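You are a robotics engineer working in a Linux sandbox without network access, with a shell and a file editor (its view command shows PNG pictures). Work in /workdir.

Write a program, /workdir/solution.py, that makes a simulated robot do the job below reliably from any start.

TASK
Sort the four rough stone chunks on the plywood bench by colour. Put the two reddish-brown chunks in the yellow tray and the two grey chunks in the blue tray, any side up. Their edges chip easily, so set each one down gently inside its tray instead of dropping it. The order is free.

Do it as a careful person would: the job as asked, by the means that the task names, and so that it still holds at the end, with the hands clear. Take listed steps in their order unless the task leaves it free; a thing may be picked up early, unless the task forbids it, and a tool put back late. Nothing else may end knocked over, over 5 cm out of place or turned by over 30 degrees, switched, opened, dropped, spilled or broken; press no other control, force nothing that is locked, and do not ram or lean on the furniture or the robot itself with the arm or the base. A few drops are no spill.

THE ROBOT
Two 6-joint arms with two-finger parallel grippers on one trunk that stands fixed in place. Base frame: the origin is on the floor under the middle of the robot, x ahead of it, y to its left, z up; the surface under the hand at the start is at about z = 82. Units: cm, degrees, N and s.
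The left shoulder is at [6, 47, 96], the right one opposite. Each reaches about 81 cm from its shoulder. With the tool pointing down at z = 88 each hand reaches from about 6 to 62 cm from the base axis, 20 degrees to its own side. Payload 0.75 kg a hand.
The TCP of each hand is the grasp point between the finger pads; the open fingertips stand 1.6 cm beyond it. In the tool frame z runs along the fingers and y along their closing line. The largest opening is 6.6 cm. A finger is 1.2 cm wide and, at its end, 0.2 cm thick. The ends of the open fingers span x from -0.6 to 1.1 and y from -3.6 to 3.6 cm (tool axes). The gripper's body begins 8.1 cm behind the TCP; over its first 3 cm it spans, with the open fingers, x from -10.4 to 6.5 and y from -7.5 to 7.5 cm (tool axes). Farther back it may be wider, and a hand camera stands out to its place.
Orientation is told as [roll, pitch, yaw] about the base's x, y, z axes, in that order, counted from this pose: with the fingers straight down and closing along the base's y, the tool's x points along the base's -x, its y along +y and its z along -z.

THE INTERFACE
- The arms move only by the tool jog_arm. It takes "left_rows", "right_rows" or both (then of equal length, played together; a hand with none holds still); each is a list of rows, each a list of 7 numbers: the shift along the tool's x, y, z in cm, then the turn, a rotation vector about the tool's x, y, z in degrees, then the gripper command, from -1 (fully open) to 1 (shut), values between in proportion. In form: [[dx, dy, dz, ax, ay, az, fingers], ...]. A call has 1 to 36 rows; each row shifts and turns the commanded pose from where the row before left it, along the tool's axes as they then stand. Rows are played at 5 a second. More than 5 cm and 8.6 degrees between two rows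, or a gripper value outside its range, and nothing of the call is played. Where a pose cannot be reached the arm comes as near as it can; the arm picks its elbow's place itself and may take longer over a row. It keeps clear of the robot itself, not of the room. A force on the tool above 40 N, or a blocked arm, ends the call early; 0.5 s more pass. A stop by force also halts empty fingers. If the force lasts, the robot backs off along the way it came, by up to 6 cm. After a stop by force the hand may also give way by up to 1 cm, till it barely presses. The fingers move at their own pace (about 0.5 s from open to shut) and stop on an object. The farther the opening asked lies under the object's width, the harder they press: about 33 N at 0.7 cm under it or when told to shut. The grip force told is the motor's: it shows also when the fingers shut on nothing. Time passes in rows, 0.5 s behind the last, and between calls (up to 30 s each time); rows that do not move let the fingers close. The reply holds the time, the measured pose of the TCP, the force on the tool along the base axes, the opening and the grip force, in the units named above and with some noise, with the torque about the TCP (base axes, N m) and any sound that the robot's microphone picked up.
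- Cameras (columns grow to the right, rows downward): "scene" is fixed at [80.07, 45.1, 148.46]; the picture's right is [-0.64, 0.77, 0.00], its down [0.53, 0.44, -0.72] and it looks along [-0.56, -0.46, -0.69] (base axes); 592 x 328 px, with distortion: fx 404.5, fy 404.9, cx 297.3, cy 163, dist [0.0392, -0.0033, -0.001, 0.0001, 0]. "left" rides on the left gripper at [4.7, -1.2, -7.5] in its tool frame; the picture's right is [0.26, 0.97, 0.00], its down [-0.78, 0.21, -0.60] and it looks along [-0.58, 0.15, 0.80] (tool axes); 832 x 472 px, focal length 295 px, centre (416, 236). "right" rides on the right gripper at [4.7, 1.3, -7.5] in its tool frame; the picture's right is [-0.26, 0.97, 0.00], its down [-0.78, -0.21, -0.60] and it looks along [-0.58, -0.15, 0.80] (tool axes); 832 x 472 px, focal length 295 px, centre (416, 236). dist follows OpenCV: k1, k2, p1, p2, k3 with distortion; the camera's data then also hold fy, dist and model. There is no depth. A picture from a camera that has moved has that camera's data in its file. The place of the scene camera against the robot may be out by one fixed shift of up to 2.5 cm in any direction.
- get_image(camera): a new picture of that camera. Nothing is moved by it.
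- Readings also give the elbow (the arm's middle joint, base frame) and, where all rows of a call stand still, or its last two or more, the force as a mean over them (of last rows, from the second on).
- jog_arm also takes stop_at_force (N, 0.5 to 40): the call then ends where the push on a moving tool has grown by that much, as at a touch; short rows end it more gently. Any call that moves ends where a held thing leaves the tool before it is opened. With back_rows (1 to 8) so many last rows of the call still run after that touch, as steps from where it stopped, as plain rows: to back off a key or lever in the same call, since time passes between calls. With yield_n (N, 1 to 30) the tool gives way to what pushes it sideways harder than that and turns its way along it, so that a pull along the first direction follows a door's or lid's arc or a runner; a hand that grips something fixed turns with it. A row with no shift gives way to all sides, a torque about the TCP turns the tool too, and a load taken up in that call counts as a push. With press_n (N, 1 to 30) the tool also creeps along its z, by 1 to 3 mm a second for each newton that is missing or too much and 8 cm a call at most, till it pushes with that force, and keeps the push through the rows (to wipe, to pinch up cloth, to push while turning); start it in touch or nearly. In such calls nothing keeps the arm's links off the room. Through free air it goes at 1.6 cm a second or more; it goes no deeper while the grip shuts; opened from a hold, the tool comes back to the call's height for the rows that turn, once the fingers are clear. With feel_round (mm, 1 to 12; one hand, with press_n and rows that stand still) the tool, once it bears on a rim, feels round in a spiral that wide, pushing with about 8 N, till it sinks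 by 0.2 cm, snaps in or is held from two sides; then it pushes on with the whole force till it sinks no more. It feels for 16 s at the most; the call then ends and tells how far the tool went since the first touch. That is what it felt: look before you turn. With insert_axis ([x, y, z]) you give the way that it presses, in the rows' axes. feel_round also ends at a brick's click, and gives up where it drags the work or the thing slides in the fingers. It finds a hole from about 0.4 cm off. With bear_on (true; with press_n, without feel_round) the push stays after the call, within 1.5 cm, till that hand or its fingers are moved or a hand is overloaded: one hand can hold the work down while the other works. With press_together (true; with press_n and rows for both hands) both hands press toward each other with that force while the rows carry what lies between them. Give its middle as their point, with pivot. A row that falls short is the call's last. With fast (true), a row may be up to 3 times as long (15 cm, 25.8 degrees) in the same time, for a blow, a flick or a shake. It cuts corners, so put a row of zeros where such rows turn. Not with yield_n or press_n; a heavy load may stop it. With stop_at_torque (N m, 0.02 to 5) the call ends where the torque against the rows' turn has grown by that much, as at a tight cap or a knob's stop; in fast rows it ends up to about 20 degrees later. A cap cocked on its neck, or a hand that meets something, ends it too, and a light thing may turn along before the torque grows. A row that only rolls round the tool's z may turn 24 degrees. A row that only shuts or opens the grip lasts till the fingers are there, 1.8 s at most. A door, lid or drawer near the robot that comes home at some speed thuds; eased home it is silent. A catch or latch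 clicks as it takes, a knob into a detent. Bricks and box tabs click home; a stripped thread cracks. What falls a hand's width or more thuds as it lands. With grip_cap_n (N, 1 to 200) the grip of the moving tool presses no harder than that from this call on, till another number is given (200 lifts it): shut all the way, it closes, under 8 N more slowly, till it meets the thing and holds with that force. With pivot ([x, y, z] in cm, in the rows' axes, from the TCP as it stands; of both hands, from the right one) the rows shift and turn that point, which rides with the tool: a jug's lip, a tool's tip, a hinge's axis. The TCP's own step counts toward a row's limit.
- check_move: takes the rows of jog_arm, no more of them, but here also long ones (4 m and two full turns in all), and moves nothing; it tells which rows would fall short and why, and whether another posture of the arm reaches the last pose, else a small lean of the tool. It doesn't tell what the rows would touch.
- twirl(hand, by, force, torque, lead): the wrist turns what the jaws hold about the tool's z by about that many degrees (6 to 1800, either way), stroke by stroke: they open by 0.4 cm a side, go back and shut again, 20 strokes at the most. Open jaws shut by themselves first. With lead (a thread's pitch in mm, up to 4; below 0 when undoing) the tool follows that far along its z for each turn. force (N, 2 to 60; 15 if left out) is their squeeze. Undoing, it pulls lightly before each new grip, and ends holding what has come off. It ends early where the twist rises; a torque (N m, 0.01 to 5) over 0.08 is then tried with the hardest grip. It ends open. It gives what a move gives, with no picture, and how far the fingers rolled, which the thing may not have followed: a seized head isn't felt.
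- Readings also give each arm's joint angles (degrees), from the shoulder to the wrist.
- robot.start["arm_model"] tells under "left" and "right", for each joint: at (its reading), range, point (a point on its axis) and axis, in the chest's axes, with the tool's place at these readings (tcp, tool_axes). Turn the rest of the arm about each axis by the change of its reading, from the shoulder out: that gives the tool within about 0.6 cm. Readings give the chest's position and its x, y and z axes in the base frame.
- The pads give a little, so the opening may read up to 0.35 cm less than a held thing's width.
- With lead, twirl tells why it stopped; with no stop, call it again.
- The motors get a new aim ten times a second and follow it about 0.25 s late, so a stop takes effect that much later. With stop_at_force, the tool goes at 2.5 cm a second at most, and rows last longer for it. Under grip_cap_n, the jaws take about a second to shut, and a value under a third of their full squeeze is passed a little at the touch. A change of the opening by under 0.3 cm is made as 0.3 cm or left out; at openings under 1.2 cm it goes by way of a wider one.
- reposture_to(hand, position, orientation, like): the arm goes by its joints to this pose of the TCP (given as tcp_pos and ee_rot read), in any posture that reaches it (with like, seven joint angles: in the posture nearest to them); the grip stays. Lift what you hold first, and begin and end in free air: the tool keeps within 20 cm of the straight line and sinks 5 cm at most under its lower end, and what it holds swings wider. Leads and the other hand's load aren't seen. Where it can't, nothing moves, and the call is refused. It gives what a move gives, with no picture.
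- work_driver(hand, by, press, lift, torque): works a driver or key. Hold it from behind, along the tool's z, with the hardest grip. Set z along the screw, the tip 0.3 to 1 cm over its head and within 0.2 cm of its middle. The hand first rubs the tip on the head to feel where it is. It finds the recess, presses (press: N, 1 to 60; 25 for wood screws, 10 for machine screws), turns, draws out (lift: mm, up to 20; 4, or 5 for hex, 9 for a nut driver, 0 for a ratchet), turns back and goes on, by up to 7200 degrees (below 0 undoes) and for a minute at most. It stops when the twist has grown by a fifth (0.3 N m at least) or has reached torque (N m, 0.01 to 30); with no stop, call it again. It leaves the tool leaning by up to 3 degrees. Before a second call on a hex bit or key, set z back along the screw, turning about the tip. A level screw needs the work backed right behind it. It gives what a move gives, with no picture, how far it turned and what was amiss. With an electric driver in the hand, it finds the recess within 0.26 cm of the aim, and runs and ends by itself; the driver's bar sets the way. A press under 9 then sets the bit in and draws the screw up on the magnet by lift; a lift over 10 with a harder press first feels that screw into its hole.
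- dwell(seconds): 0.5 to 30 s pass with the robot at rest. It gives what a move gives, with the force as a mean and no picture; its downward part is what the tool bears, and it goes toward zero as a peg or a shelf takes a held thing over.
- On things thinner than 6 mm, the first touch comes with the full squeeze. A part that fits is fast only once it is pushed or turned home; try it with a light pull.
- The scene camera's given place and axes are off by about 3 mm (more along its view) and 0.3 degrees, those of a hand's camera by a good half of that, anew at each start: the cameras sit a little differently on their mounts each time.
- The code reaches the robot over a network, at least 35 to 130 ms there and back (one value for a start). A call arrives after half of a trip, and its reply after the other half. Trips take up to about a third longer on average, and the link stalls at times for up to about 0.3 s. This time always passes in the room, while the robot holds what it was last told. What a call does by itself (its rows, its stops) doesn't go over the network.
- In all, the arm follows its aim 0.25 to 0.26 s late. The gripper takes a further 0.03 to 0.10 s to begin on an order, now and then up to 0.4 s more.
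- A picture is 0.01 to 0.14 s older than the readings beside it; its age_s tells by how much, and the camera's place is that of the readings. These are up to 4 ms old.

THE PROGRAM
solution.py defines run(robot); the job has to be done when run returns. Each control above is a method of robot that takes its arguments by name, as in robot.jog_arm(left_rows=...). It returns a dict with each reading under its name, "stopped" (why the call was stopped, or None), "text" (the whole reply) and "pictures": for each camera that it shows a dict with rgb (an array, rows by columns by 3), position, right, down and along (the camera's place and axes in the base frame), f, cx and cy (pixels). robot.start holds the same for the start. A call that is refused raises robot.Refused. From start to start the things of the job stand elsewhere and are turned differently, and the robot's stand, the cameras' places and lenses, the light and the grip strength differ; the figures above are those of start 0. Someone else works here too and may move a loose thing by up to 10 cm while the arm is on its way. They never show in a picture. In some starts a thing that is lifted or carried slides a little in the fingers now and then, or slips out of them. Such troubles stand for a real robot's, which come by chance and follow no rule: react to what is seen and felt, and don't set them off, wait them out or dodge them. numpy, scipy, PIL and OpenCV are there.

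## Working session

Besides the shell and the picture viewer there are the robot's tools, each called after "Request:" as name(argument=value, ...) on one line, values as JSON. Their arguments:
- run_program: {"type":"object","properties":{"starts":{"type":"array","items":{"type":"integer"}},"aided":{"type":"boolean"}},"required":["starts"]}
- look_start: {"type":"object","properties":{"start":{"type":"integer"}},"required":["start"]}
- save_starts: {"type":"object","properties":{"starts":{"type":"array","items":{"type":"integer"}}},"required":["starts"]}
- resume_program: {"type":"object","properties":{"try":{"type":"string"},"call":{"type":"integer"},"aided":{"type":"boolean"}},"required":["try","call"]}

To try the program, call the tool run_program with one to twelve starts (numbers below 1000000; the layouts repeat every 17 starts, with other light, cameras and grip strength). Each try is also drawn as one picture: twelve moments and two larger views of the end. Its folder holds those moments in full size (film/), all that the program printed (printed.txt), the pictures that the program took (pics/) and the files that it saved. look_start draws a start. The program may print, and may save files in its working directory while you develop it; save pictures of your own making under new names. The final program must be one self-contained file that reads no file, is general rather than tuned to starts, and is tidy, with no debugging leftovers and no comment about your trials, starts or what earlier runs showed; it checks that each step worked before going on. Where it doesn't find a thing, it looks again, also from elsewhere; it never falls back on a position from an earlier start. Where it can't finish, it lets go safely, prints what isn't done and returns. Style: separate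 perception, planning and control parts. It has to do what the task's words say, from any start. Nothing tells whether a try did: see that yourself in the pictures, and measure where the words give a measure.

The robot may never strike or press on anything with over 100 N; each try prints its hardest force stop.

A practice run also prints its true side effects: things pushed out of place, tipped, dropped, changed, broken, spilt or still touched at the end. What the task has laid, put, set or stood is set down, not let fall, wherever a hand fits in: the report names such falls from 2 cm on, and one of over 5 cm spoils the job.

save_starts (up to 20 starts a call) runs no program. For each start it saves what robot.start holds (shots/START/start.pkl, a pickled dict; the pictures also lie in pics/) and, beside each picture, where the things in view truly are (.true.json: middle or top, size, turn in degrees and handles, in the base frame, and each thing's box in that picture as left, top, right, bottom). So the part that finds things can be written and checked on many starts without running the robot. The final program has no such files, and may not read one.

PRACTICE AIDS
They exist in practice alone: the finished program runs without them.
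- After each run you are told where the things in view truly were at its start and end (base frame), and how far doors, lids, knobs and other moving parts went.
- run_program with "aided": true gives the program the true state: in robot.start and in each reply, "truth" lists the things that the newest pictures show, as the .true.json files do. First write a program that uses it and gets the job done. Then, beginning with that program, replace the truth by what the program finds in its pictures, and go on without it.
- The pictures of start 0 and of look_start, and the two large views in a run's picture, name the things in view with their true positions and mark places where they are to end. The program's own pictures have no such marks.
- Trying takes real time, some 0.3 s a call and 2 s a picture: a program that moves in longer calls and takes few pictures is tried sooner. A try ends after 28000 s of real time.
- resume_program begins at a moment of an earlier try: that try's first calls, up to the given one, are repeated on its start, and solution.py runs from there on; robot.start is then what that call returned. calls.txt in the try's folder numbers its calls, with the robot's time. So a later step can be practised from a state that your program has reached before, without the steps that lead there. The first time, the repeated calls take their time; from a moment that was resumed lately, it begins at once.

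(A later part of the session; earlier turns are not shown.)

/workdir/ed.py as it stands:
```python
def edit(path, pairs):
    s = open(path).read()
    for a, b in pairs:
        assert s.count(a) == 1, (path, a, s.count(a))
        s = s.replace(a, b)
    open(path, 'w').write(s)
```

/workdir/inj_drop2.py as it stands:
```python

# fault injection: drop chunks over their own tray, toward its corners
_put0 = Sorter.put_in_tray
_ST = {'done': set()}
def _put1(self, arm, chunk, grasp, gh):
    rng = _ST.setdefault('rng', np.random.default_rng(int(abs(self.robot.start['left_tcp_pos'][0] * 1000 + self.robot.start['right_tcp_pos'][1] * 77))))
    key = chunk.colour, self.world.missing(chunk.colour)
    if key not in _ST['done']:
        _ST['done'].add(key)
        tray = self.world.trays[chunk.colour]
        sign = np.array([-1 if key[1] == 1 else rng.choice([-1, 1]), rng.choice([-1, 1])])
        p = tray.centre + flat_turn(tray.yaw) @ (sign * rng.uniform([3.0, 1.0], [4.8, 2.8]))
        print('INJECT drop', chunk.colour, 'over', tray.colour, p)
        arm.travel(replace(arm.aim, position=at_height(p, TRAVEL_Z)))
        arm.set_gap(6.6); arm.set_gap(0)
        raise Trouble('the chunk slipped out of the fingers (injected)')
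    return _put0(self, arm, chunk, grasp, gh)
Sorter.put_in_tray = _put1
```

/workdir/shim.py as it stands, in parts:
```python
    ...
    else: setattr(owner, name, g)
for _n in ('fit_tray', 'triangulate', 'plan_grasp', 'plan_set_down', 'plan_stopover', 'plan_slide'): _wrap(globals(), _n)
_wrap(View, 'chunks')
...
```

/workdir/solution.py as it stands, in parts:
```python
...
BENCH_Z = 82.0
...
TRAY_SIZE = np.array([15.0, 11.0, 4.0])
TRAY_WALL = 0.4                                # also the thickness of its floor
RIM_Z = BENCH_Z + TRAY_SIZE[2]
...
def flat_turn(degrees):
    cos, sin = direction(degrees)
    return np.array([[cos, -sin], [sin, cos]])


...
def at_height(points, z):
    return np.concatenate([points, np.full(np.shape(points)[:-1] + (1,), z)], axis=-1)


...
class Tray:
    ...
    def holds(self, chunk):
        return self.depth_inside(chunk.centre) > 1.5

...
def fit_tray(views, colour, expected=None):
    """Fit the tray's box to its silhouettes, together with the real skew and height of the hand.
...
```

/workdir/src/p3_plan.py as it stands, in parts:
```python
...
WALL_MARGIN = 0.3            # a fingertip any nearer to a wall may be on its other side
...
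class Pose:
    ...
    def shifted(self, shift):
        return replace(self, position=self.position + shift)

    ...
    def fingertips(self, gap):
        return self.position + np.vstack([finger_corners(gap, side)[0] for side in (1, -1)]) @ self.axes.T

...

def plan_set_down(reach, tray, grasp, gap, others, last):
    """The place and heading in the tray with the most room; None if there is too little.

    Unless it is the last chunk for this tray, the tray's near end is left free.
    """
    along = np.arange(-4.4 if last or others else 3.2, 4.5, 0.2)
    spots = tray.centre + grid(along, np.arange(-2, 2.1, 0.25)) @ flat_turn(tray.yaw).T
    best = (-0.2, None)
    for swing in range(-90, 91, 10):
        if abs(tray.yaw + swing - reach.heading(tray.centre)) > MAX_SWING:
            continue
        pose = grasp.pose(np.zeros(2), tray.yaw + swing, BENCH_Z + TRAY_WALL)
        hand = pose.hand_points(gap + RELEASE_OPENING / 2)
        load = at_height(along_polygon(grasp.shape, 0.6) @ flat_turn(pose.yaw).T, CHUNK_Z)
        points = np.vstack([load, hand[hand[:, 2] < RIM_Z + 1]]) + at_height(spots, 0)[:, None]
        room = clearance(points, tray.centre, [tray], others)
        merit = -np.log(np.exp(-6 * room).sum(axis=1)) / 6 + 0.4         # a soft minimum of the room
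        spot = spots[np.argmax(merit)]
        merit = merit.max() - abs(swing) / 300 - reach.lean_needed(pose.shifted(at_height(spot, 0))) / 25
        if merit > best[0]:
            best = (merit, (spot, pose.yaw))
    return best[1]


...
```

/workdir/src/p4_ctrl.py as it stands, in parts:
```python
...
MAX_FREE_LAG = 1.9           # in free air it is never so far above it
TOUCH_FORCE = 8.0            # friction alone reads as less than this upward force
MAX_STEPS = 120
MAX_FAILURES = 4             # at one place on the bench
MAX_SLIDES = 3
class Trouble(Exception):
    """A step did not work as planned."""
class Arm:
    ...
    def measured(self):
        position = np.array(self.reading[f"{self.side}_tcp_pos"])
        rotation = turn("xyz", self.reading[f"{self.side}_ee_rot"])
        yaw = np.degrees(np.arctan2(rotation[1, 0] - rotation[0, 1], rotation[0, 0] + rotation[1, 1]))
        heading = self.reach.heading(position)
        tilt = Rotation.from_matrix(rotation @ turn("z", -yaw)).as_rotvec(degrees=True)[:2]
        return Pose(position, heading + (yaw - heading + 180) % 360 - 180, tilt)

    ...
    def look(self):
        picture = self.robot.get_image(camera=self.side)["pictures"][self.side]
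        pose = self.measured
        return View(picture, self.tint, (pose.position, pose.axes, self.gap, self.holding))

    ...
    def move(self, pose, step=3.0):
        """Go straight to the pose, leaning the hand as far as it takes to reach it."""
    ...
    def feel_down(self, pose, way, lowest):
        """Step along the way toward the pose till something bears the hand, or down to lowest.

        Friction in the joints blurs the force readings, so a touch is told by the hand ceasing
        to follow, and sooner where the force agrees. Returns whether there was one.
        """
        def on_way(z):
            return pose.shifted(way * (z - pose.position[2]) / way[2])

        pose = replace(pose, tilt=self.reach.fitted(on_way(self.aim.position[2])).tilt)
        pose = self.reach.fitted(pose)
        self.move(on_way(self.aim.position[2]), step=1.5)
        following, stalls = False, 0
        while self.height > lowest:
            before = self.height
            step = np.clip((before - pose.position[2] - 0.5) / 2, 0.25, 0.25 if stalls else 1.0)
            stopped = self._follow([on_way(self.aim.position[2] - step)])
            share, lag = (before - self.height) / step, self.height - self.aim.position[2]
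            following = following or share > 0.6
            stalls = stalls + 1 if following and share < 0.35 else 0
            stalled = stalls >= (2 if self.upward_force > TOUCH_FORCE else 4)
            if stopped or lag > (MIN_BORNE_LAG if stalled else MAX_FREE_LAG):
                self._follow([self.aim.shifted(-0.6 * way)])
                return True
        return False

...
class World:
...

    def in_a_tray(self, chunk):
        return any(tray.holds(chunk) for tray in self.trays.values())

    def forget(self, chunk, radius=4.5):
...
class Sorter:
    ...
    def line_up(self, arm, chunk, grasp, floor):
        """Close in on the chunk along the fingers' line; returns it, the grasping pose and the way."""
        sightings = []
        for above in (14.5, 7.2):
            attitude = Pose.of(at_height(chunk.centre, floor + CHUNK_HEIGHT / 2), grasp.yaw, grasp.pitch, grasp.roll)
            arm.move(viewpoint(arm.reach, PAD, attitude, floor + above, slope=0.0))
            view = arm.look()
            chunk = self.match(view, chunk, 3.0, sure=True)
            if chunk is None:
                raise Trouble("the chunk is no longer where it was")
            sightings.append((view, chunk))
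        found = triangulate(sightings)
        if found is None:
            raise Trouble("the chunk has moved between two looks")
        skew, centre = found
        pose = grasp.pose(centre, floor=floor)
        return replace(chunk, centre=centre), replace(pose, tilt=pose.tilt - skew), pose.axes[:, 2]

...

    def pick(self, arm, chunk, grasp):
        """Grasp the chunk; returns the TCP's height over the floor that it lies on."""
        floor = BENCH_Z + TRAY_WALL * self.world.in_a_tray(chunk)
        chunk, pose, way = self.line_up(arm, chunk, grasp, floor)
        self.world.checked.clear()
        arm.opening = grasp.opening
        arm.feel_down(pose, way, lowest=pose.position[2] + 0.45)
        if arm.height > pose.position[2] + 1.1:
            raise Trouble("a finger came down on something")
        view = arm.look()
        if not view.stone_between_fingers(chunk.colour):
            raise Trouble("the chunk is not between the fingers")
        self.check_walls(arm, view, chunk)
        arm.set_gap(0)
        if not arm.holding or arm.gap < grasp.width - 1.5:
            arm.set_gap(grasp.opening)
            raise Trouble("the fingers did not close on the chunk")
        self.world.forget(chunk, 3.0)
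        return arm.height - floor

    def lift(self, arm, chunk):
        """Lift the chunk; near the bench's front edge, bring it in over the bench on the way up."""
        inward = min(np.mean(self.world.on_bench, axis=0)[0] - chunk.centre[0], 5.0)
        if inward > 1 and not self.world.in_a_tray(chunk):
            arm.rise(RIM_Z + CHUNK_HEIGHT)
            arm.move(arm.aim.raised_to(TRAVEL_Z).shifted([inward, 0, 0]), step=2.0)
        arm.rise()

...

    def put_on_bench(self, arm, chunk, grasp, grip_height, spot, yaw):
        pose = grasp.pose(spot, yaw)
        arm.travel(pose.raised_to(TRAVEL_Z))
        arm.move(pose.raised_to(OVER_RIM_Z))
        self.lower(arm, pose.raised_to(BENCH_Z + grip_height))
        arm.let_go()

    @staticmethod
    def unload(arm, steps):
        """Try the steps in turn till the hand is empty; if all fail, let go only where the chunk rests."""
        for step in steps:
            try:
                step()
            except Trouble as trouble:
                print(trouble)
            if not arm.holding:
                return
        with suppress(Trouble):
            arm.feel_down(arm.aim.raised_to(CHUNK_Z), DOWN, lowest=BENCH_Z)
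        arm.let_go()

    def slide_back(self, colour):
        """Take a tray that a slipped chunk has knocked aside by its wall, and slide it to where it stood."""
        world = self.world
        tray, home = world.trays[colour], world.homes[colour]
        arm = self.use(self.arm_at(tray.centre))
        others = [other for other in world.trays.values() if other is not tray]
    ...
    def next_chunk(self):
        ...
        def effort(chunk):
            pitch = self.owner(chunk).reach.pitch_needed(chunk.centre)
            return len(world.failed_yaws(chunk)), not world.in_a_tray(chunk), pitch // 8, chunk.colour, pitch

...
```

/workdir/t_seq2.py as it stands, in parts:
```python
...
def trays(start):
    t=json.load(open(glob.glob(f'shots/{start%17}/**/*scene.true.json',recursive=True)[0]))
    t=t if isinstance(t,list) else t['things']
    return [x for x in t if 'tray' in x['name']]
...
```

```bash
cd /workdir && for r in 104 109; do echo "== $r"; grep -B16 -E "^!! (a finger|the chunk is not)" runs/045_start$r/trace.txt | grep -vE "pic|chunks ->" | cut -c1-170; done
```

```text
== 104
  39 t53.2 r n4 [36.73, -24.29, 90.41] [0.9, 0.6, -71.3] lag [0.21 0.28 0.81] F [2.0, 1.4, 6.0] gap 6.56 0.0 
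     triangulate -> [[-3.13 -1.64], [ 36.87 -25.18]] 
>> feel_down [<[ 36.93 -25.36  84.  ] -71 [3.13 1.64]>, [ 0.  0. -1.]]
  41 t54.3 r n2 [37.16, -25.03, 90.13] [0.2, 3.9, -71.0] lag [0.23 0.33 0.53] F [3.5, 2.9, 4.6] gap 5.88 0.0 
  42 t55.3 r n1 [37.15, -25.08, 89.47] [0.5, 4.0, -71.0] lag [0.22 0.28 0.87] F [2.0, 2.1, 6.2] gap 5.88 0.0 
  43 t56.1 r n1 [37.12, -25.09, 88.42] [0.5, 4.0, -71.0] lag [0.19 0.27 0.82] F [1.6, 1.6, 7.0] gap 5.88 0.1 
  44 t56.9 r n1 [37.2, -25.05, 87.39] [0.5, 4.0, -71.0] lag [0.27 0.31 0.79] F [1.8, 1.4, 6.3] gap 5.88 0.0 
  45 t57.7 r n1 [37.26, -24.97, 86.65] [0.9, 4.2, -71.1] lag [0.33 0.39 1.05] F [2.2, 2.8, 11.8] gap 5.88 0.0 
  46 t58.5 r n1 [37.5, -24.83, 86.34] [1.6, 4.5, -70.9] lag [0.57 0.53 1.74] F [2.6, 2.6, 21.9] gap 5.88 0.9 
  47 t59.3 r n1 [37.53, -24.81, 86.33] [1.8, 4.5, -70.8] lag [0.6  0.55 1.98] F [1.2, -0.4, 28.9] gap 5.92 1.4 
  48 t60.1 r n1 [37.52, -24.81, 86.33] [1.7, 4.6, -70.8] lag [0.59 0.55 1.38] F [5.8, 4.1, 19.5] gap 5.88 0.3 
     feel_down -> True 
!! a finger came down on something
--
  233 t263.8 r n4 [35.99, -24.7, 90.47] [0.9, 0.7, -71.1] lag [0.06 0.22 0.87] F [2.3, 0.5, 6.8] gap 6.6 0.1 
     triangulate -> [[-3.32 -2.04], [ 36.38 -25.57]] 
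>> feel_down [<[ 36.45 -25.76  84.  ] -71 [3.32 2.04]>, [ 0.  0. -1.]]
  235 t265.1 r n2 [36.48, -25.49, 90.37] [0.0, 4.1, -70.9] lag [0.03 0.27 0.77] F [1.3, 2.7, 6.4] gap 5.9 0.2 
  236 t265.9 r n1 [36.48, -25.51, 89.53] [0.3, 4.4, -70.8] lag [0.03 0.25 0.93] F [1.8, 1.6, 6.7] gap 5.9 0.0 
  237 t266.7 r n1 [36.55, -25.52, 88.49] [0.3, 4.4, -70.7] lag [0.1  0.24 0.89] F [1.6, 2.3, 6.3] gap 5.9 0.1 
  238 t267.5 r n1 [36.61, -25.49, 87.53] [0.3, 4.4, -70.8] lag [0.16 0.27 0.93] F [1.2, 1.8, 6.1] gap 5.9 0.1 
  239 t268.3 r n1 [36.7, -25.42, 86.61] [0.5, 4.5, -70.9] lag [0.25 0.34 1.01] F [2.1, 2.2, 9.3] gap 5.88 0.1 
  240 t269.1 r n1 [36.9, -25.26, 86.3] [1.3, 4.8, -70.9] lag [0.45 0.5  1.7 ] F [3.0, 2.2, 19.7] gap 5.92 0.3 
  241 t270.0 r n1 [36.93, -25.24, 86.28] [1.4, 4.9, -70.8] lag [0.48 0.52 1.93] F [1.0, 1.8, 23.1] gap 5.92 1.2 
  242 t270.8 r n1 [36.9, -25.25, 86.27] [1.3, 4.9, -70.9] lag [0.45 0.51 1.32] F [-3.1, -0.4, 12.4] gap 5.88 0.0 
     feel_down -> True 
!! a finger came down on something
--
     triangulate -> [[-2.89 -1.94], [ 35.94 -25.55]] 
>> feel_down [<[ 36.1  -25.43  84.  ] 37 [2.89 1.94]>, [ 0.  0. -1.]]
  250 t280.9 r n2 [36.14, -25.28, 90.21] [3.5, -1.3, 37.1] lag [0.04 0.15 0.61] F [2.3, 2.2, 5.3] gap 6.1 0.0 
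  251 t281.7 r n1 [36.23, -25.24, 89.49] [3.5, -1.5, 37.1] lag [0.13 0.19 0.89] F [0.7, 2.7, 5.8] gap 6.1 0.1 
  252 t282.6 r n1 [36.22, -25.35, 88.5] [3.5, -1.5, 37.2] lag [0.12 0.08 0.9 ] F [1.6, 1.5, 6.4] gap 6.1 0.1 
  253 t283.4 r n1 [36.25, -25.3, 87.49] [3.5, -1.5, 37.0] lag [0.15 0.13 0.89] F [1.8, 2.0, 5.9] gap 6.1 0.0 
  254 t284.1 r n1 [36.34, -25.24, 86.63] [3.6, -1.7, 37.0] lag [0.24 0.19 1.03] F [1.1, 0.2, 8.4] gap 6.08 0.1 
  255 t285.0 r n1 [36.57, -25.13, 85.89] [3.8, -2.2, 36.7] lag [0.47 0.3  1.29] F [3.4, 2.7, 8.7] gap 6.06 0.1 
  256 t285.8 r n1 [36.56, -25.1, 85.04] [3.8, -1.9, 36.8] lag [0.46 0.33 1.14] F [3.1, 0.7, 9.7] gap 6.08 0.0 
  257 t286.6 r n1 [36.55, -25.09, 84.71] [3.8, -1.9, 36.8] lag [0.45 0.34 1.08] F [3.6, -0.5, 9.2] gap 6.08 0.1 
  258 t287.4 r n1 [36.54, -25.09, 84.46] [3.8, -1.9, 36.9] lag [0.44 0.34 1.08] F [3.4, 1.8, 9.0] gap 6.08 0.1 
  259 t288.3 r n1 [36.53, -25.08, 84.22] [3.8, -1.9, 36.9] lag [0.43 0.35 1.09] F [4.0, 0.6, 10.2] gap 6.08 0.0 
     feel_down -> False 
!! the chunk is not between the fingers
== 109
  173 t201.5 l n4 [38.38, 23.8, 90.38] [0.5, -0.3, -106.2] lag [ 0.25 -0.01  0.78] F [3.1, -1.2, 6.6] gap 6.55 0.1 
     triangulate -> [[ 1.46 -3.47], [39.05 24.37]] 
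>> feel_down [<[39.   24.18 84.  ] -106 [-1.46  3.47]>, [ 0.  0. -1.]]
  175 t202.8 l n2 [38.84, 24.16, 89.94] [-2.4, -2.3, -106.2] lag [-0.16 -0.02  0.34] F [-14.2, 8.9, -1.7] gap 5.46 0.0 
  176 t203.7 l n1 [39.18, 24.03, 89.46] [-2.1, -2.5, -106.2] lag [ 0.18 -0.15  0.86] F [2.2, -2.2, 7.2] gap 5.46 0.1 
  177 t204.5 l n1 [39.2, 24.0, 88.44] [-2.2, -2.5, -106.2] lag [ 0.2  -0.18  0.84] F [2.9, -1.8, 7.0] gap 5.46 0.1 
  178 t205.5 l n1 [39.17, 24.02, 87.46] [-2.1, -2.5, -106.1] lag [ 0.17 -0.16  0.86] F [2.5, -1.8, 5.7] gap 5.46 0.1 
  179 t206.3 l n1 [39.42, 23.88, 87.04] [-1.5, -2.7, -106.1] lag [ 0.42 -0.3   1.44] F [1.3, 0.4, 14.3] gap 5.42 0.0 
  180 t207.2 l n1 [39.55, 23.81, 86.34] [-1.0, -2.9, -106.2] lag [ 0.55 -0.37  1.74] F [2.4, -0.2, 19.5] gap 5.38 0.0 
  181 t208.0 l n1 [39.89, 23.63, 86.15] [0.2, -3.2, -106.1] lag [ 0.89 -0.55  2.47] F [-0.6, 1.4, 24.2] gap 5.38 0.2 
  182 t208.9 l n1 [39.82, 23.8, 85.98] [-0.3, -3.0, -106.0] lag [ 0.82 -0.38  1.7 ] F [-2.9, 3.0, 16.6] gap 5.42 0.0 
     feel_down -> True 
!! a finger came down on something
--
     plan_grasp -> <grasp yaw -107 p 0.0 r 0 w 4.54 o 5.64> 
  232 t266.1 l n10 [38.98, 23.84, 97.18] [0.1, 0.0, -106.5] lag [-0.13 -0.04  0.28] F [-14.2, 9.2, -5.9] gap 6.36 0.0 
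  234 t267.8 l n4 [38.64, 23.12, 90.4] [0.6, -0.2, -106.8] lag [ 0.25 -0.1   0.8 ] F [2.7, -1.3, 6.1] gap 6.36 0.2 
     triangulate -> [[ 1.45 -3.61], [39.35 23.78]] 
>> feel_down [<[39.3  23.59 84.  ] -107 [-1.45  3.61]>, [ 0.  0. -1.]]
  236 t269.1 l n2 [39.2, 23.59, 89.96] [-2.3, -2.5, -106.8] lag [-0.1   0.    0.36] F [-14.8, 8.5, -1.6] gap 5.66 0.1 
  237 t269.9 l n1 [39.42, 23.44, 89.26] [-2.4, -2.6, -106.8] lag [ 0.12 -0.15  0.66] F [-2.3, -0.2, 5.0] gap 5.66 0.0 
  238 t270.8 l n1 [39.58, 23.38, 88.43] [-2.1, -2.7, -106.7] lag [ 0.28 -0.21  0.83] F [1.6, -2.2, 6.9] gap 5.66 0.1 
  239 t271.6 l n1 [39.63, 23.32, 87.66] [-1.9, -2.7, -106.7] lag [ 0.33 -0.27  1.06] F [2.7, -1.9, 11.4] gap 5.62 0.1 
  240 t272.5 l n1 [39.98, 23.07, 87.55] [-0.6, -3.2, -106.7] lag [ 0.68 -0.52  1.95] F [2.8, -2.0, 22.4] gap 5.58 0.1 
  241 t273.3 l n1 [39.95, 23.11, 87.54] [-0.8, -3.1, -106.7] lag [ 0.65 -0.48  1.34] F [1.9, -1.9, 15.3] gap 5.62 0.1 
     feel_down -> True 
!! a finger came down on something
--
     plan_grasp -> <grasp yaw -131 p 0.0 r 0 w 3.99 o 5.09> 
  245 t281.8 l n13 [38.76, 24.02, 97.15] [0.2, 0.0, -130.4] lag [-0.14  0.01  0.25] F [-13.6, 8.3, -4.9] gap 6.55 0.1 
  247 t283.5 l n4 [38.42, 23.32, 90.39] [0.7, 0.0, -130.6] lag [ 0.31 -0.05  0.79] F [3.1, -0.1, 7.8] gap 6.55 0.0 
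     triangulate -> [[ 1.5  -3.11], [39.02 23.9 ]] 
>> feel_down [<[38.89 23.75 84.  ] -131 [-1.5   3.11]>, [ 0.  0. -1.]]
  249 t284.8 l n2 [38.75, 23.74, 89.95] [-1.1, -3.2, -130.5] lag [-0.14 -0.01  0.35] F [-13.9, 8.4, -2.1] gap 5.07 0.0 
  250 t285.6 l n1 [39.01, 23.58, 89.39] [-0.6, -3.1, -130.5] lag [ 0.12 -0.17  0.79] F [0.3, -0.5, 5.7] gap 5.07 0.0 
  251 t286.5 l n1 [39.09, 23.52, 88.37] [-0.5, -3.1, -130.6] lag [ 0.2  -0.23  0.77] F [1.9, -2.0, 7.1] gap 5.07 0.1 
  252 t287.3 l n1 [39.16, 23.51, 87.65] [-0.4, -3.1, -130.5] lag [ 0.27 -0.24  1.05] F [2.2, -1.8, 11.9] gap 5.03 0.1 
  253 t288.2 l n1 [39.43, 23.23, 87.56] [1.0, -3.1, -130.6] lag [ 0.54 -0.52  1.96] F [1.8, -3.3, 22.0] gap 4.99 0.1 
  254 t289.0 l n1 [39.44, 23.32, 87.56] [0.8, -3.1, -130.6] lag [ 0.55 -0.43  1.36] F [-3.8, 1.2, 13.3] gap 5.03 0.0 
     feel_down -> True 
!! a finger came down on something
```

```bash
cd /workdir && python3 - <<'EOF'
from ed import edit
edit('src/p3_plan.py', [
("def plan_set_down(", '''def within_walls(pose, opening, tray):
    """The pose, shifted as little as it takes for the fingertips to come down well inside the tray."""
    axes = flat_turn(tray.yaw)
    tips = (pose.fingertips(opening)[:, :2] - tray.centre) @ axes
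    limit = TRAY_SIZE[:2] / 2 - TRAY_WALL - 2 * WALL_MARGIN
    shift = np.maximum(-tips.min(axis=0) - limit, 0) - np.maximum(tips.max(axis=0) - limit, 0)
    return pose.shifted(at_height(axes @ shift, 0))


def plan_set_down('''),
])
edit('src/p4_ctrl.py', [
("TOUCH_FORCE = 8.0            # friction alone reads as less than this upward force\n",
 "TOUCH_FORCE = 8.0            # friction alone reads as less than this upward force\n"
 "BORNE_FORCE = 20.0           # a finger that only slides past something reads as less than this\n"),
("""            step = np.clip((before - pose.position[2] - 0.5) / 2, 0.25, 0.25 if stalls else 1.0)
""", """            wary = stalls or following and self.upward_force > TOUCH_FORCE
            step = np.clip((before - pose.position[2] - 0.5) / 2, 0.25, 0.25 if wary else 1.0)
"""),
("""            stalled = stalls >= (2 if self.upward_force > TOUCH_FORCE else 4)
""", """            stalled = stalls >= (2 if self.upward_force > TOUCH_FORCE else 4) or self.upward_force > BORNE_FORCE
"""),
("""    def in_a_tray(self, chunk):
        return any(tray.holds(chunk) for tray in self.trays.values())
""", """    def tray_round(self, chunk):
        return next((tray for tray in self.trays.values() if tray.holds(chunk)), None)
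"""),
("""        pose = grasp.pose(centre, floor=floor)
        return replace(chunk, centre=centre)""", """        pose, tray = grasp.pose(centre, floor=floor), self.world.tray_round(chunk)
        fit = tray and fit_tray([view], tray.colour, tray)
        if fit:
            pose = within_walls(pose, grasp.opening, fit.tray)
        return replace(chunk, centre=centre)"""),
("""    def pick(self, arm, chunk, grasp):
        \"\"\"Grasp the chunk; returns the TCP's height over the floor that it lies on.\"\"\"
        floor = BENCH_Z + TRAY_WALL * self.world.in_a_tray(chunk)
""", '''    @staticmethod
    def rake(arm, chunk, tray):
        """With a finger that has come down between the chunk and a wall, draw the chunk off that wall."""
        across = arm.aim.axes[:, 1] * [1, 1, 0]
        if arm.measured.fingertips(arm.gap)[:, 2].max() < RIM_Z - 0.3:
            arm.move(arm.aim.shifted(RAKE * np.sign(across[:2] @ (tray.centre - chunk.centre)) * across), step=0.4)

    def pick(self, arm, chunk, grasp):
        """Grasp the chunk; returns the TCP's height over the floor that it lies on."""
        tray = self.world.tray_round(chunk)
        floor = BENCH_Z + TRAY_WALL * bool(tray)
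'''),
("""        if arm.height > pose.position[2] + 1.1:
            raise Trouble("a finger came down on something")
        view = arm.look()""", """        if arm.height > pose.position[2] + 1.1:
            if tray:
                self.rake(arm, chunk, tray)
            raise Trouble("a finger came down on something")
        view = arm.look()"""),
("if inward > 1 and not self.world.in_a_tray(chunk):", "if inward > 1 and not self.world.tray_round(chunk):"),
("not world.in_a_tray(chunk), pitch // 8", "not world.tray_round(chunk), pitch // 8"),
("MAX_STEPS = 120\n", "RAKE = 2.0                   # how far a chunk is drawn off a tray's wall\nMAX_STEPS = 120\n"),
])
EOF
grep -n "in_a_tray" src/*.py; sed -i "s/'plan_stopover', 'plan_slide')/'plan_stopover', 'plan_slide', 'within_walls')/" shim.py
sed -i 's/rng.uniform(\[3.0, 1.0\], \[4.8, 2.8\])/rng.uniform([4.0, 2.0], [4.8, 2.8])/; s/arm.travel(replace(arm.aim, position=at_height(p, TRAVEL_Z)))/arm.travel(replace(arm.aim, position=at_height(p, TRAVEL_Z))); arm.move(arm.aim.raised_to(88.6))/' inj_drop2.py
./mk.sh && cat inj_drop2.py >> solution.py && python3 -c "import solution"; awk 'length>120' src/*.py
```

```text
1448 solution.py
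```

Request:
run_program(starts=[102,104,109,115,118,110])

```text
start 102: the program ran to its end; ended at 466 s after 401 calls; force stops 0; side effects: none; picture: runs/046_start102/film.png
truly, at the start (base frame, cm): rock sample middle [33.5, 15.9, 83.5], turned 84.0 degrees; parts tray middle [35.7, 28.1, 84.0], turned -89.0 degrees; rock sample middle [35.6, 7.5, 83.5], turned -73.0 degrees; parts tray middle [45.8, -8.1, 84.0], turned -92.0 degrees; rock sample middle [48.8, 28.3, 83.5], turned -149.0 degrees; rock sample middle [47.2, 5.9, 83.5], turned 68.0 degrees; blue servo horn middle [55.4, 36.5, 86.3], turned to -40.0 degrees (shut -80.0, open 80.0); servo middle [55.7, 38.0, 83.8], turned -86.0 degrees; red servo horn middle [56.0, 44.6, 86.3], turned to 50.0 degrees (shut -80.0, open 80.0); battery cell middle [55.7, -12.0, 85.2], turned -70.0 degrees; circuit board middle [55.9, 20.0, 82.8], turned -92.0 degrees; circuit board middle [55.9, 0.0, 82.8], turned -89.0 degrees; servo middle [55.7, 46.0, 83.8], turned -96.0 degrees; circuit board middle [55.9, 10.0, 82.8], turned -90.0 degrees; servo tester dial middle [70.0, 29.0, 88.2], turned to 0.0 degrees (shut 0.0, open 120.0); board programmer flash key middle [69.2, -2.5, 86.5], slid to -0.0 (shut 0.0, open 0.3)
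truly, at the end (base frame, cm): rock sample middle [35.1, 28.6, 83.9], turned 46.0 degrees; parts tray middle [34.8, 26.5, 84.0], turned -97.0 degrees; rock sample middle [46.0, -5.4, 83.9], turned 2.0 degrees; parts tray middle [45.4, -9.2, 84.0], turned -91.0 degrees; rock sample middle [34.2, 22.5, 83.9], turned -137.0 degrees; rock sample middle [45.0, -11.3, 83.9], turned 95.0 degrees; blue servo horn middle [55.4, 36.5, 86.3], turned to -40.0 degrees (shut -80.0, open 80.0); servo middle [55.7, 46.0, 83.8], turned -96.0 degrees; servo middle [55.7, 38.0, 83.8], turned -86.0 degrees; battery cell middle [55.7, -30.0, 85.2], turned -70.0 degrees; soldering station switch middle [53.8, -59.0, 86.0], turned to -0.0 degrees (shut 0.0, open 24.0); iron lead middle [39.7, -67.1, 82.7]; circuit board middle [55.9, 20.0, 82.8], turned -92.0 degrees; soldering station middle [62.0, -64.0, 87.5], turned -90.0 degrees; encoder test rig zero key middle [73.3, -46.0, 99.5], slid to -0.0 (shut 0.0, open 0.3); battery cell middle [55.7, -12.0, 85.2], turned -70.0 degrees
truly, parts that move: blue servo horn turns from -80 (shut) to 80 (open) degrees: -40 at the start, -40 to -40 on the way, -40 at the end; red servo horn turns from -80 (shut) to 80 (open) degrees: 50 at the start, 50 to 50 on the way, 50 at the end; servo tester dial turns from 0 (shut) to 120 (open) degrees: 0 at the start, 0 to 0 on the way, 0 at the end; board programmer flash key slides from 0 (shut) to 3 (open) mm: -0 at the start, -0 to -0 on the way, -0 at the end; cell tester contact arm turns from 0 (shut) to 110 (open) degrees: 110 at the start, 110 to 110 on the way, 110 at the end; cell tester test key slides from 0 (shut) to 3 (open) mm: -0 at the start, -0 to -0 on the way, -0 at the end; board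 programmer firmware dial turns from 0 (shut) to 120 (open) degrees: 0 at the start, 0 to 0 on the way, 0 at the end; board programmer safety lid turns from 0 (shut) to 100 (open) degrees: -0 at the start, -0 to -0 on the way, -0 at the end
INJECT drop red over yellow [34.3  23.75]
the chunk slipped out of the fingers (injected)
the chunk slipped out of the fingers
INJECT drop red over yellow [37.44 31.19]
the chunk slipped out of the fingers (injected)
a finger came down on something
the chunk slipped out of the fingers
INJECT drop grey over blue [ 48.09 -12.25]
the chunk slipped out of the fingers (injected)
INJECT drop grey over blue [ 43.19 -12.9 ]
the chunk slipped out of the fingers (injected)
Done: 2 of 2 red chunks are known to lie in the yellow tray.
Done: 2 of 2 grey chunks are known to lie in the blue tray.

start 104: the program ran to its end; ended at 338 s after 295 calls; force stops 0; side effects: none; picture: runs/046_start104/film.png
truly, at the start (base frame, cm): rock sample middle [38.9, 11.1, 83.5], turned -128.0 degrees; parts tray middle [43.6, 32.3, 84.0], turned -58.0 degrees; rock sample middle [34.5, -3.0, 83.5], turned 153.0 degrees; parts tray middle [41.6, -23.9, 84.0], turned -19.0 degrees; rock sample middle [48.4, 12.3, 83.5], turned 96.0 degrees; rock sample middle [43.7, 3.7, 83.5], turned 170.0 degrees; battery cell middle [55.0, -17.0, 85.2], turned -70.0 degrees; blue servo horn middle [54.7, 31.5, 86.3], turned to -40.0 degrees (shut -80.0, open 80.0); circuit board middle [55.2, -5.0, 82.8], turned -89.0 degrees; circuit board middle [55.2, 15.0, 82.8], turned -92.0 degrees; servo middle [55.0, 33.0, 83.8], turned -86.0 degrees; circuit board middle [55.2, 5.0, 82.8], turned -90.0 degrees; servo middle [55.0, 41.0, 83.8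], turned -96.0 degrees; servo tester dial middle [70.0, 24.0, 88.2], turned to 0.0 degrees (shut 0.0, open 120.0); battery cell middle [55.0, -35.0, 85.2], turned -70.0 degrees; board programmer flash key middle [69.2, -7.5, 86.5], slid to -0.0 (shut 0.0, open 0.3)
truly, at the end (base frame, cm): rock sample middle [42.3, 34.9, 83.9], turned -92.0 degrees; parts tray middle [44.0, 32.1, 84.0], turned -62.0 degrees; rock sample middle [38.7, -24.8, 83.9], turned 157.0 degrees; parts tray middle [42.1, -23.6, 84.0], turned -17.0 degrees; rock sample middle [45.6, 29.1, 83.8], turned 25.0 degrees; rock sample middle [44.0, -23.1, 83.9], turned -164.0 degrees; red servo horn middle [55.3, 39.6, 86.3], turned to 50.0 degrees (shut -80.0, open 80.0); battery cell middle [55.0, -35.0, 85.2], turned -70.0 degrees; servo middle [55.0, 41.0, 83.8], turned -96.0 degrees; blue servo horn middle [54.7, 31.5, 86.3], turned to -40.0 degrees (shut -80.0, open 80.0); servo middle [55.0, 33.0, 83.8], turned -86.0 degrees; soldering station switch middle [53.8, -64.0, 86.0], turned to -0.0 degrees (shut 0.0, open 24.0); iron lead middle [39.7, -72.1, 82.7]; battery cell middle [55.0, -17.0, 85.2], turned -70.0 degrees; encoder test rig zero key middle [73.3, -51.0, 99.5], slid to -0.0 (shut 0.0, open 0.3); circuit board middle [55.2, 15.0, 82.8], turned -92.0 degrees
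truly, parts that move: blue servo horn turns from -80 (shut) to 80 (open) degrees: -40 at the start, -40 to -40 on the way, -40 at the end; servo tester dial turns from 0 (shut) to 120 (open) degrees: 0 at the start, 0 to 0 on the way, 0 at the end; board programmer flash key slides from 0 (shut) to 3 (open) mm: -0 at the start, -0 to -0 on the way, -0 at the end; cell tester contact arm turns from 0 (shut) to 110 (open) degrees: 110 at the start, 110 to 110 on the way, 110 at the end; cell tester test key slides from 0 (shut) to 3 (open) mm: -0 at the start, -0 to -0 on the way, -0 at the end; soldering station heat dial turns from 0 (shut) to 120 (open) degrees: 0 at the start, 0 to 0 on the way, 0 at the end; board programmer safety lid turns from 0 (shut) to 100 (open) degrees: -0 at the start, -0 to -0 on the way, -0 at the end; red servo horn turns from -80 (shut) to 80 (open) degrees: 50 at the start, 50 to 50 on the way, 50 at the end
INJECT drop grey over blue [ 36.68 -24.75]
the chunk slipped out of the fingers (injected)
a finger came down on something
INJECT drop red over yellow [47.66 29.24]
the chunk slipped out of the fingers (injected)
INJECT drop red over yellow [43.34 36.26]
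the chunk slipped out of the fingers (injected)
a finger came down on something
a finger came down on something
Done: 2 of 2 red chunks are known to lie in the yellow tray.
Done: 2 of 2 grey chunks are known to lie in the blue tray.
Not done: a grey chunk fell into its tray and could not be taken up again to be set down.

start 109: the program ran to its end; ended at 385 s after 347 calls; force stops 0; side effects: none; picture: runs/046_start109/film.png
truly, at the start (base frame, cm): rock sample middle [42.5, 15.6, 83.5], turned 33.0 degrees; parts tray middle [39.6, 29.8, 84.0], turned 122.0 degrees; rock sample middle [34.8, 3.6, 83.5], turned -140.0 degrees; parts tray middle [39.2, -24.6, 84.0], turned 5.0 degrees; rock sample middle [34.0, 11.9, 83.5], turned -132.0 degrees; rock sample middle [47.0, -6.6, 83.5], turned -136.0 degrees; blue servo horn middle [54.9, 26.5, 86.3], turned to -40.0 degrees (shut -80.0, open 80.0); battery cell middle [55.2, -22.0, 85.2], turned -70.0 degrees; servo middle [55.2, 28.0, 83.8], turned -86.0 degrees; red servo horn middle [55.5, 34.6, 86.3], turned to 50.0 degrees (shut -80.0, open 80.0); circuit board middle [55.4, -10.0, 82.8], turned -89.0 degrees; servo middle [55.2, 36.0, 83.8], turned -96.0 degrees; circuit board middle [55.4, 0.0, 82.8], turned -90.0 degrees; circuit board middle [55.4, 10.0, 82.8], turned -92.0 degrees; battery cell middle [55.2, -40.0, 85.2], turned -70.0 degrees; servo tester dial middle [70.0, 19.0, 88.2], turned to 0.0 degrees (shut 0.0, open 120.0)
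truly, at the end (base frame, cm): rock sample middle [37.6, 33.5, 83.9], turned 140.0 degrees; parts tray middle [39.1, 30.2, 84.0], turned 120.0 degrees; rock sample middle [41.5, -23.6, 83.9], turned 120.0 degrees; parts tray middle [37.9, -24.1, 84.0], turned 6.0 degrees; rock sample middle [41.8, 27.0, 83.9], turned 142.0 degrees; rock sample middle [35.8, -23.1, 83.5], turned -167.0 degrees; battery cell middle [55.2, -40.0, 85.2], turned -70.0 degrees; servo middle [55.2, 36.0, 83.8], turned -96.0 degrees; blue servo horn middle [54.9, 26.5, 86.3], turned to -40.0 degrees (shut -80.0, open 80.0); servo middle [55.2, 28.0, 83.8], turned -86.0 degrees; battery cell middle [55.2, -22.0, 85.2], turned -70.0 degrees; iron lead middle [39.7, -77.1, 82.7]
truly, parts that move: blue servo horn turns from -80 (shut) to 80 (open) degrees: -40 at the start, -40 to -40 on the way, -40 at the end; red servo horn turns from -80 (shut) to 80 (open) degrees: 50 at the start, 50 to 50 on the way, 50 at the end; servo tester dial turns from 0 (shut) to 120 (open) degrees: 0 at the start, 0 to 0 on the way, 0 at the end; board programmer flash key slides from 0 (shut) to 3 (open) mm: -0 at the start, -0 to -0 on the way, -0 at the end; cell tester test key slides from 0 (shut) to 3 (open) mm: -0 at the start, -0 to -0 on the way, -0 at the end; cell tester contact arm turns from 0 (shut) to 110 (open) degrees: 110 at the start, 110 to 110 on the way, 110 at the end; board programmer safety lid turns from 0 (shut) to 100 (open) degrees: -0 at the start, -0 to -0 on the way, -0 at the end; board programmer firmware dial turns from 0 (shut) to 120 (open) degrees: 0 at the start, 0 to 0 on the way, 0 at the end
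INJECT drop grey over blue [ 43.33 -21.99]
the chunk slipped out of the fingers (injected)
no chunk lies where one was expected
INJECT drop grey over blue [ 35.09 -20.75]
the chunk slipped out of the fingers (injected)
INJECT drop red over yellow [39.74 25.01]
the chunk slipped out of the fingers (injected)
INJECT drop red over yellow [33.53 30.94]
the chunk slipped out of the fingers (injected)
the chunk slipped out of the fingers
Done: 2 of 2 red chunks are known to lie in the yellow tray.
Done: 2 of 2 grey chunks are known to lie in the blue tray.

start 115: the program ran to its end; ended at 311 s after 303 calls; force stops 0; side effects: none; picture: runs/046_start115/film.png
truly, at the start (base frame, cm): rock sample middle [36.4, 12.6, 83.5], turned -6.0 degrees; parts tray middle [38.5, 35.9, 84.0], turned 121.0 degrees; rock sample middle [34.7, 2.1, 83.5], turned -101.0 degrees; parts tray middle [39.3, -20.0, 84.0], turned -169.0 degrees; rock sample middle [45.0, 7.1, 83.5], turned 178.0 degrees; rock sample middle [45.3, -4.4, 83.5], turned 73.0 degrees; blue servo horn middle [51.5, 31.5, 86.3], turned to -40.0 degrees (shut -80.0, open 80.0); servo middle [51.8, 33.0, 83.8], turned -86.0 degrees; circuit board middle [52.0, 15.0, 82.8], turned -92.0 degrees; battery cell middle [51.8, -17.0, 85.2], turned -70.0 degrees; circuit board middle [52.0, -5.0, 82.8], turned -89.0 degrees; servo middle [51.8, 41.0, 83.8], turned -96.0 degrees; servo tester dial middle [65.0, 24.0, 88.2], turned to 0.0 degrees (shut 0.0, open 120.0); circuit board middle [52.0, 5.0, 82.8], turned -90.0 degrees; board programmer flash key middle [64.2, -7.5, 86.5], slid to -0.0 (shut 0.0, open 0.3); board programmer safety lid middle [66.3, 4.8, 87.6], turned to -0.0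 degrees (shut 0.0, open 100.0)
truly, at the end (base frame, cm): rock sample middle [36.6, 38.6, 83.9], turned -43.0 degrees; parts tray middle [38.7, 35.8, 84.0], turned 123.0 degrees; rock sample middle [40.5, -19.9, 83.9], turned -136.0 degrees; parts tray middle [37.6, -20.8, 84.0], turned -170.0 degrees; rock sample middle [40.7, 32.7, 83.9], turned 116.0 degrees; rock sample middle [33.3, -21.2, 83.9], turned 13.0 degrees; servo middle [51.8, 41.0, 83.8], turned -96.0 degrees; battery cell middle [51.8, -35.0, 85.2], turned -70.0 degrees; blue servo horn middle [51.5, 31.5, 86.3], turned to -40.0 degrees (shut -80.0, open 80.0); servo middle [51.8, 33.0, 83.8], turned -86.0 degrees; soldering station switch middle [48.8, -64.0, 86.0], turned to -0.0 degrees (shut 0.0, open 24.0); iron lead middle [34.7, -72.1, 82.7]; battery cell middle [51.8, -17.0, 85.2], turned -70.0 degrees; soldering station heat dial middle [48.2, -70.8, 85.4], turned to 0.0 degrees (shut 0.0, open 120.0); encoder test rig zero key middle [68.3, -51.0, 99.5], slid to -0.0 (shut 0.0, open 0.3); encoder test rig handwheel middle [67.6, -46.0, 90.3], turned to 0.0 degrees (shut 0.0, open 360.0)
truly, parts that move: blue servo horn turns from -80 (shut) to 80 (open) degrees: -40 at the start, -40 to -40 on the way, -40 at the end; servo tester dial turns from 0 (shut) to 120 (open) degrees: 0 at the start, 0 to 0 on the way, 0 at the end; board programmer flash key slides from 0 (shut) to 3 (open) mm: -0 at the start, -0 to -0 on the way, -0 at the end; board programmer safety lid turns from 0 (shut) to 100 (open) degrees: -0 at the start, -0 to -0 on the way, -0 at the end; cell tester contact arm turns from 0 (shut) to 110 (open) degrees: 110 at the start, 110 to 110 on the way, 110 at the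 end; cell tester test key slides from 0 (shut) to 3 (open) mm: -0 at the start, -0 to -0 on the way, -0 at the end; board programmer firmware dial turns from 0 (shut) to 120 (open) degrees: 0 at the start, 0 to 0 on the way, 0 at the end; soldering station switch turns from 0 (shut) to 24 (open) degrees: -0 at the start, -0 to -0 on the way, -0 at the end
INJECT drop grey over blue [ 35.83 -22.9 ]
the chunk slipped out of the fingers (injected)
INJECT drop grey over blue [ 35.6  -22.79]
the chunk slipped out of the fingers (injected)
INJECT drop red over yellow [38.86 30.89]
the chunk slipped out of the fingers (injected)
INJECT drop red over yellow [37.92 40.15]
the chunk slipped out of the fingers (injected)
Done: 2 of 2 red chunks are known to lie in the yellow tray.
Done: 2 of 2 grey chunks are known to lie in the blue tray.

start 118: the program ran to its end; ended at 357 s after 354 calls; force stops 0; side effects: rock was dropped, not set down; picture: runs/046_start118/film.png
truly, at the start (base frame, cm): rock sample middle [42.0, 4.1, 83.5], turned -70.0 degrees; parts tray middle [38.6, 26.2, 84.0], turned -6.0 degrees; rock sample middle [39.7, -4.8, 83.5], turned -170.0 degrees; parts tray middle [47.8, -29.1, 84.0], turned 57.0 degrees; rock sample middle [50.5, 8.5, 83.5], turned 107.0 degrees; rock sample middle [49.9, -1.0, 83.5], turned -151.0 degrees; battery cell middle [59.0, -20.0, 85.2], turned -70.0 degrees; circuit board middle [59.2, -8.0, 82.8], turned -89.0 degrees; circuit board middle [59.2, 2.0, 82.8], turned -90.0 degrees; board programmer flash key middle [69.2, -7.5, 86.5], slid to -0.0 (shut 0.0, open 0.3); circuit board middle [59.2, 12.0, 82.8], turned -92.0 degrees; battery cell middle [59.0, -38.0, 85.2], turned -70.0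 degrees; cell tester contact arm middle [72.4, -20.0, 93.5], turned to 110.0 degrees (shut 0.0, open 110.0); blue servo horn middle [58.7, 28.5, 86.3], turned to -40.0 degrees (shut -80.0, open 80.0); cell tester test key middle [70.2, -28.0, 86.7], slid to -0.0 (shut 0.0, open 0.3); board programmer safety lid middle [71.3, 4.8, 87.6], turned to -0.0 degrees (shut 0.0, open 100.0)
truly, at the end (base frame, cm): rock sample middle [42.6, 25.6, 83.9], turned -170.0 degrees; parts tray middle [38.8, 26.1, 84.0], turned 1.0 degrees; rock sample middle [49.0, -26.2, 83.7], turned -127.0 degrees; parts tray middle [46.8, -29.1, 84.0], turned 57.0 degrees; rock sample middle [36.6, 25.6, 83.9], turned -9.0 degrees; rock sample middle [45.1, -32.4, 83.9], turned -62.0 degrees; red servo horn middle [59.3, 36.6, 86.3], turned to 50.0 degrees (shut -80.0, open 80.0); battery cell middle [59.0, -38.0, 85.2], turned -70.0 degrees; servo middle [59.0, 38.0, 83.8], turned -96.0 degrees; blue servo horn middle [58.7, 28.5, 86.3], turned to -40.0 degrees (shut -80.0, open 80.0); servo middle [59.0, 30.0, 83.8], turned -86.0 degrees; soldering station switch middle [53.8, -64.0, 86.0], turned to -0.0 degrees (shut 0.0, open 24.0); iron lead middle [39.7, -72.1, 82.7]; battery cell middle [59.0, -20.0, 85.2], turned -70.0 degrees; encoder test rig zero key middle [73.3, -51.0, 99.5], slid to -0.0 (shut 0.0, open 0.3)
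truly, parts that move: board programmer flash key slides from 0 (shut) to 3 (open) mm: -0 at the start, -0 to -0 on the way, -0 at the end; cell tester contact arm turns from 0 (shut) to 110 (open) degrees: 110 at the start, 110 to 110 on the way, 110 at the end; blue servo horn turns from -80 (shut) to 80 (open) degrees: -40 at the start, -40 to -40 on the way, -40 at the end; cell tester test key slides from 0 (shut) to 3 (open) mm: -0 at the start, -0 to -0 on the way, -0 at the end; board programmer safety lid turns from 0 (shut) to 100 (open) degrees: -0 at the start, -0 to -0 on the way, -0 at the end; red servo horn turns from -80 (shut) to 80 (open) degrees: 50 at the start, 50 to 50 on the way, 50 at the end; soldering station switch turns from 0 (shut) to 24 (open) degrees: -0 at the start, -0 to -0 on the way, -0 at the end; encoder test rig handwheel turns from 0 (shut) to 360 (open) degrees: 0 at the start, 0 to 0 on the way, 0 at the end
INJECT drop grey over blue [ 48.18 -23.24]
the chunk slipped out of the fingers (injected)
INJECT drop red over yellow [34.29 28.77]
the chunk slipped out of the fingers
no chunk lies where one was expected
the chunk is not between the fingers
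INJECT drop red over yellow [33.76 24.32]
the chunk slipped out of the fingers (injected)
INJECT drop grey over blue [ 43.76 -31.65]
the chunk slipped out of the fingers (injected)
the chunk slipped out of the fingers
the chunk slipped out of the fingers
Done: 2 of 2 red chunks are known to lie in the yellow tray.
Done: 2 of 2 grey chunks are known to lie in the blue tray.

start 110: the program ran to its end; ended at 325 s after 303 calls; force stops 0; side effects: none; picture: runs/046_start110/film.png
truly, at the start (base frame, cm): rock sample middle [36.1, 6.1, 83.5], turned 128.0 degrees; parts tray middle [38.3, 22.5, 84.0], turned -42.0 degrees; rock sample middle [35.4, -2.5, 83.5], turned -107.0 degrees; parts tray middle [40.0, -22.5, 84.0], turned 90.0 degrees; rock sample middle [44.4, 3.7, 83.5], turned -172.0 degrees; rock sample middle [46.6, -3.7, 83.5], turned 38.0 degrees; battery cell middle [54.1, -22.0, 85.2], turned -70.0 degrees; circuit board middle [54.3, -10.0, 82.8], turned -89.0 degrees; blue servo horn middle [53.8, 26.5, 86.3], turned to -40.0 degrees (shut -80.0, open 80.0); circuit board middle [54.3, 0.0, 82.8], turned -90.0 degrees; servo middle [54.1, 28.0, 83.8], turned -86.0 degrees; circuit board middle [54.3, 10.0, 82.8], turned -92.0 degrees; red servo horn middle [54.4, 34.6, 86.3], turned to 50.0 degrees (shut -80.0, open 80.0); servo middle [54.1, 36.0, 83.8], turned -96.0 degrees; board programmer flash key middle [69.2, -12.5, 86.5], slid to -0.0 (shut 0.0, open 0.3); cell tester contact arm middle [72.4, -25.0, 93.5], turned to 110.0 degrees (shut 0.0, open 110.0)
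truly, at the end (base frame, cm): rock sample middle [35.9, 25.7, 83.9], turned -162.0 degrees; parts tray middle [38.5, 22.8, 84.0], turned -45.0 degrees; rock sample middle [39.0, -19.5, 83.7], turned -98.0 degrees; parts tray middle [39.3, -22.8, 84.0], turned 92.0 degrees; rock sample middle [40.3, 20.9, 83.9], turned 153.0 degrees; rock sample middle [39.2, -26.2, 83.9], turned 97.0 degrees; battery cell middle [54.1, -40.0, 85.2], turned -70.0 degrees; red servo horn middle [54.4, 34.6, 86.3], turned to 50.0 degrees (shut -80.0, open 80.0); servo middle [54.1, 36.0, 83.8], turned -96.0 degrees; blue servo horn middle [53.8, 26.5, 86.3], turned to -40.0 degrees (shut -80.0, open 80.0); servo middle [54.1, 28.0, 83.8], turned -86.0 degrees; battery cell middle [54.1, -22.0, 85.2], turned -70.0 degrees; iron lead middle [39.7, -77.1, 82.7]
truly, parts that move: blue servo horn turns from -80 (shut) to 80 (open) degrees: -40 at the start, -40 to -40 on the way, -40 at the end; red servo horn turns from -80 (shut) to 80 (open) degrees: 50 at the start, 50 to 50 on the way, 50 at the end; board programmer flash key slides from 0 (shut) to 3 (open) mm: -0 at the start, -0 to -0 on the way, -0 at the end; cell tester contact arm turns from 0 (shut) to 110 (open) degrees: 110 at the start, 110 to 110 on the way, 110 at the end; cell tester test key slides from 0 (shut) to 3 (open) mm: -0 at the start, -0 to -0 on the way, -0 at the end; board programmer firmware dial turns from 0 (shut) to 120 (open) degrees: 0 at the start, 0 to 0 on the way, 0 at the end; board programmer safety lid turns from 0 (shut) to 100 (open) degrees: -0 at the start, -0 to -0 on the way, -0 at the end; servo tester dial turns from 0 (shut) to 120 (open) degrees: 0 at the start, 0 to 0 on the way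, 0 at the end
the chunk has moved between two looks
INJECT drop red over yellow [33.94 24.11]
the chunk slipped out of the fingers (injected)
INJECT drop grey over blue [ 36.89 -17.2 ]
the chunk slipped out of the fingers (injected)
INJECT drop red over yellow [37.01 27.24]
the chunk slipped out of the fingers (injected)
INJECT drop grey over blue [ 41.92 -25.29]
the chunk slipped out of the fingers (injected)
Done: 2 of 2 red chunks are known to lie in the yellow tray.
Done: 2 of 2 grey chunks are known to lie in the blue tray.
```

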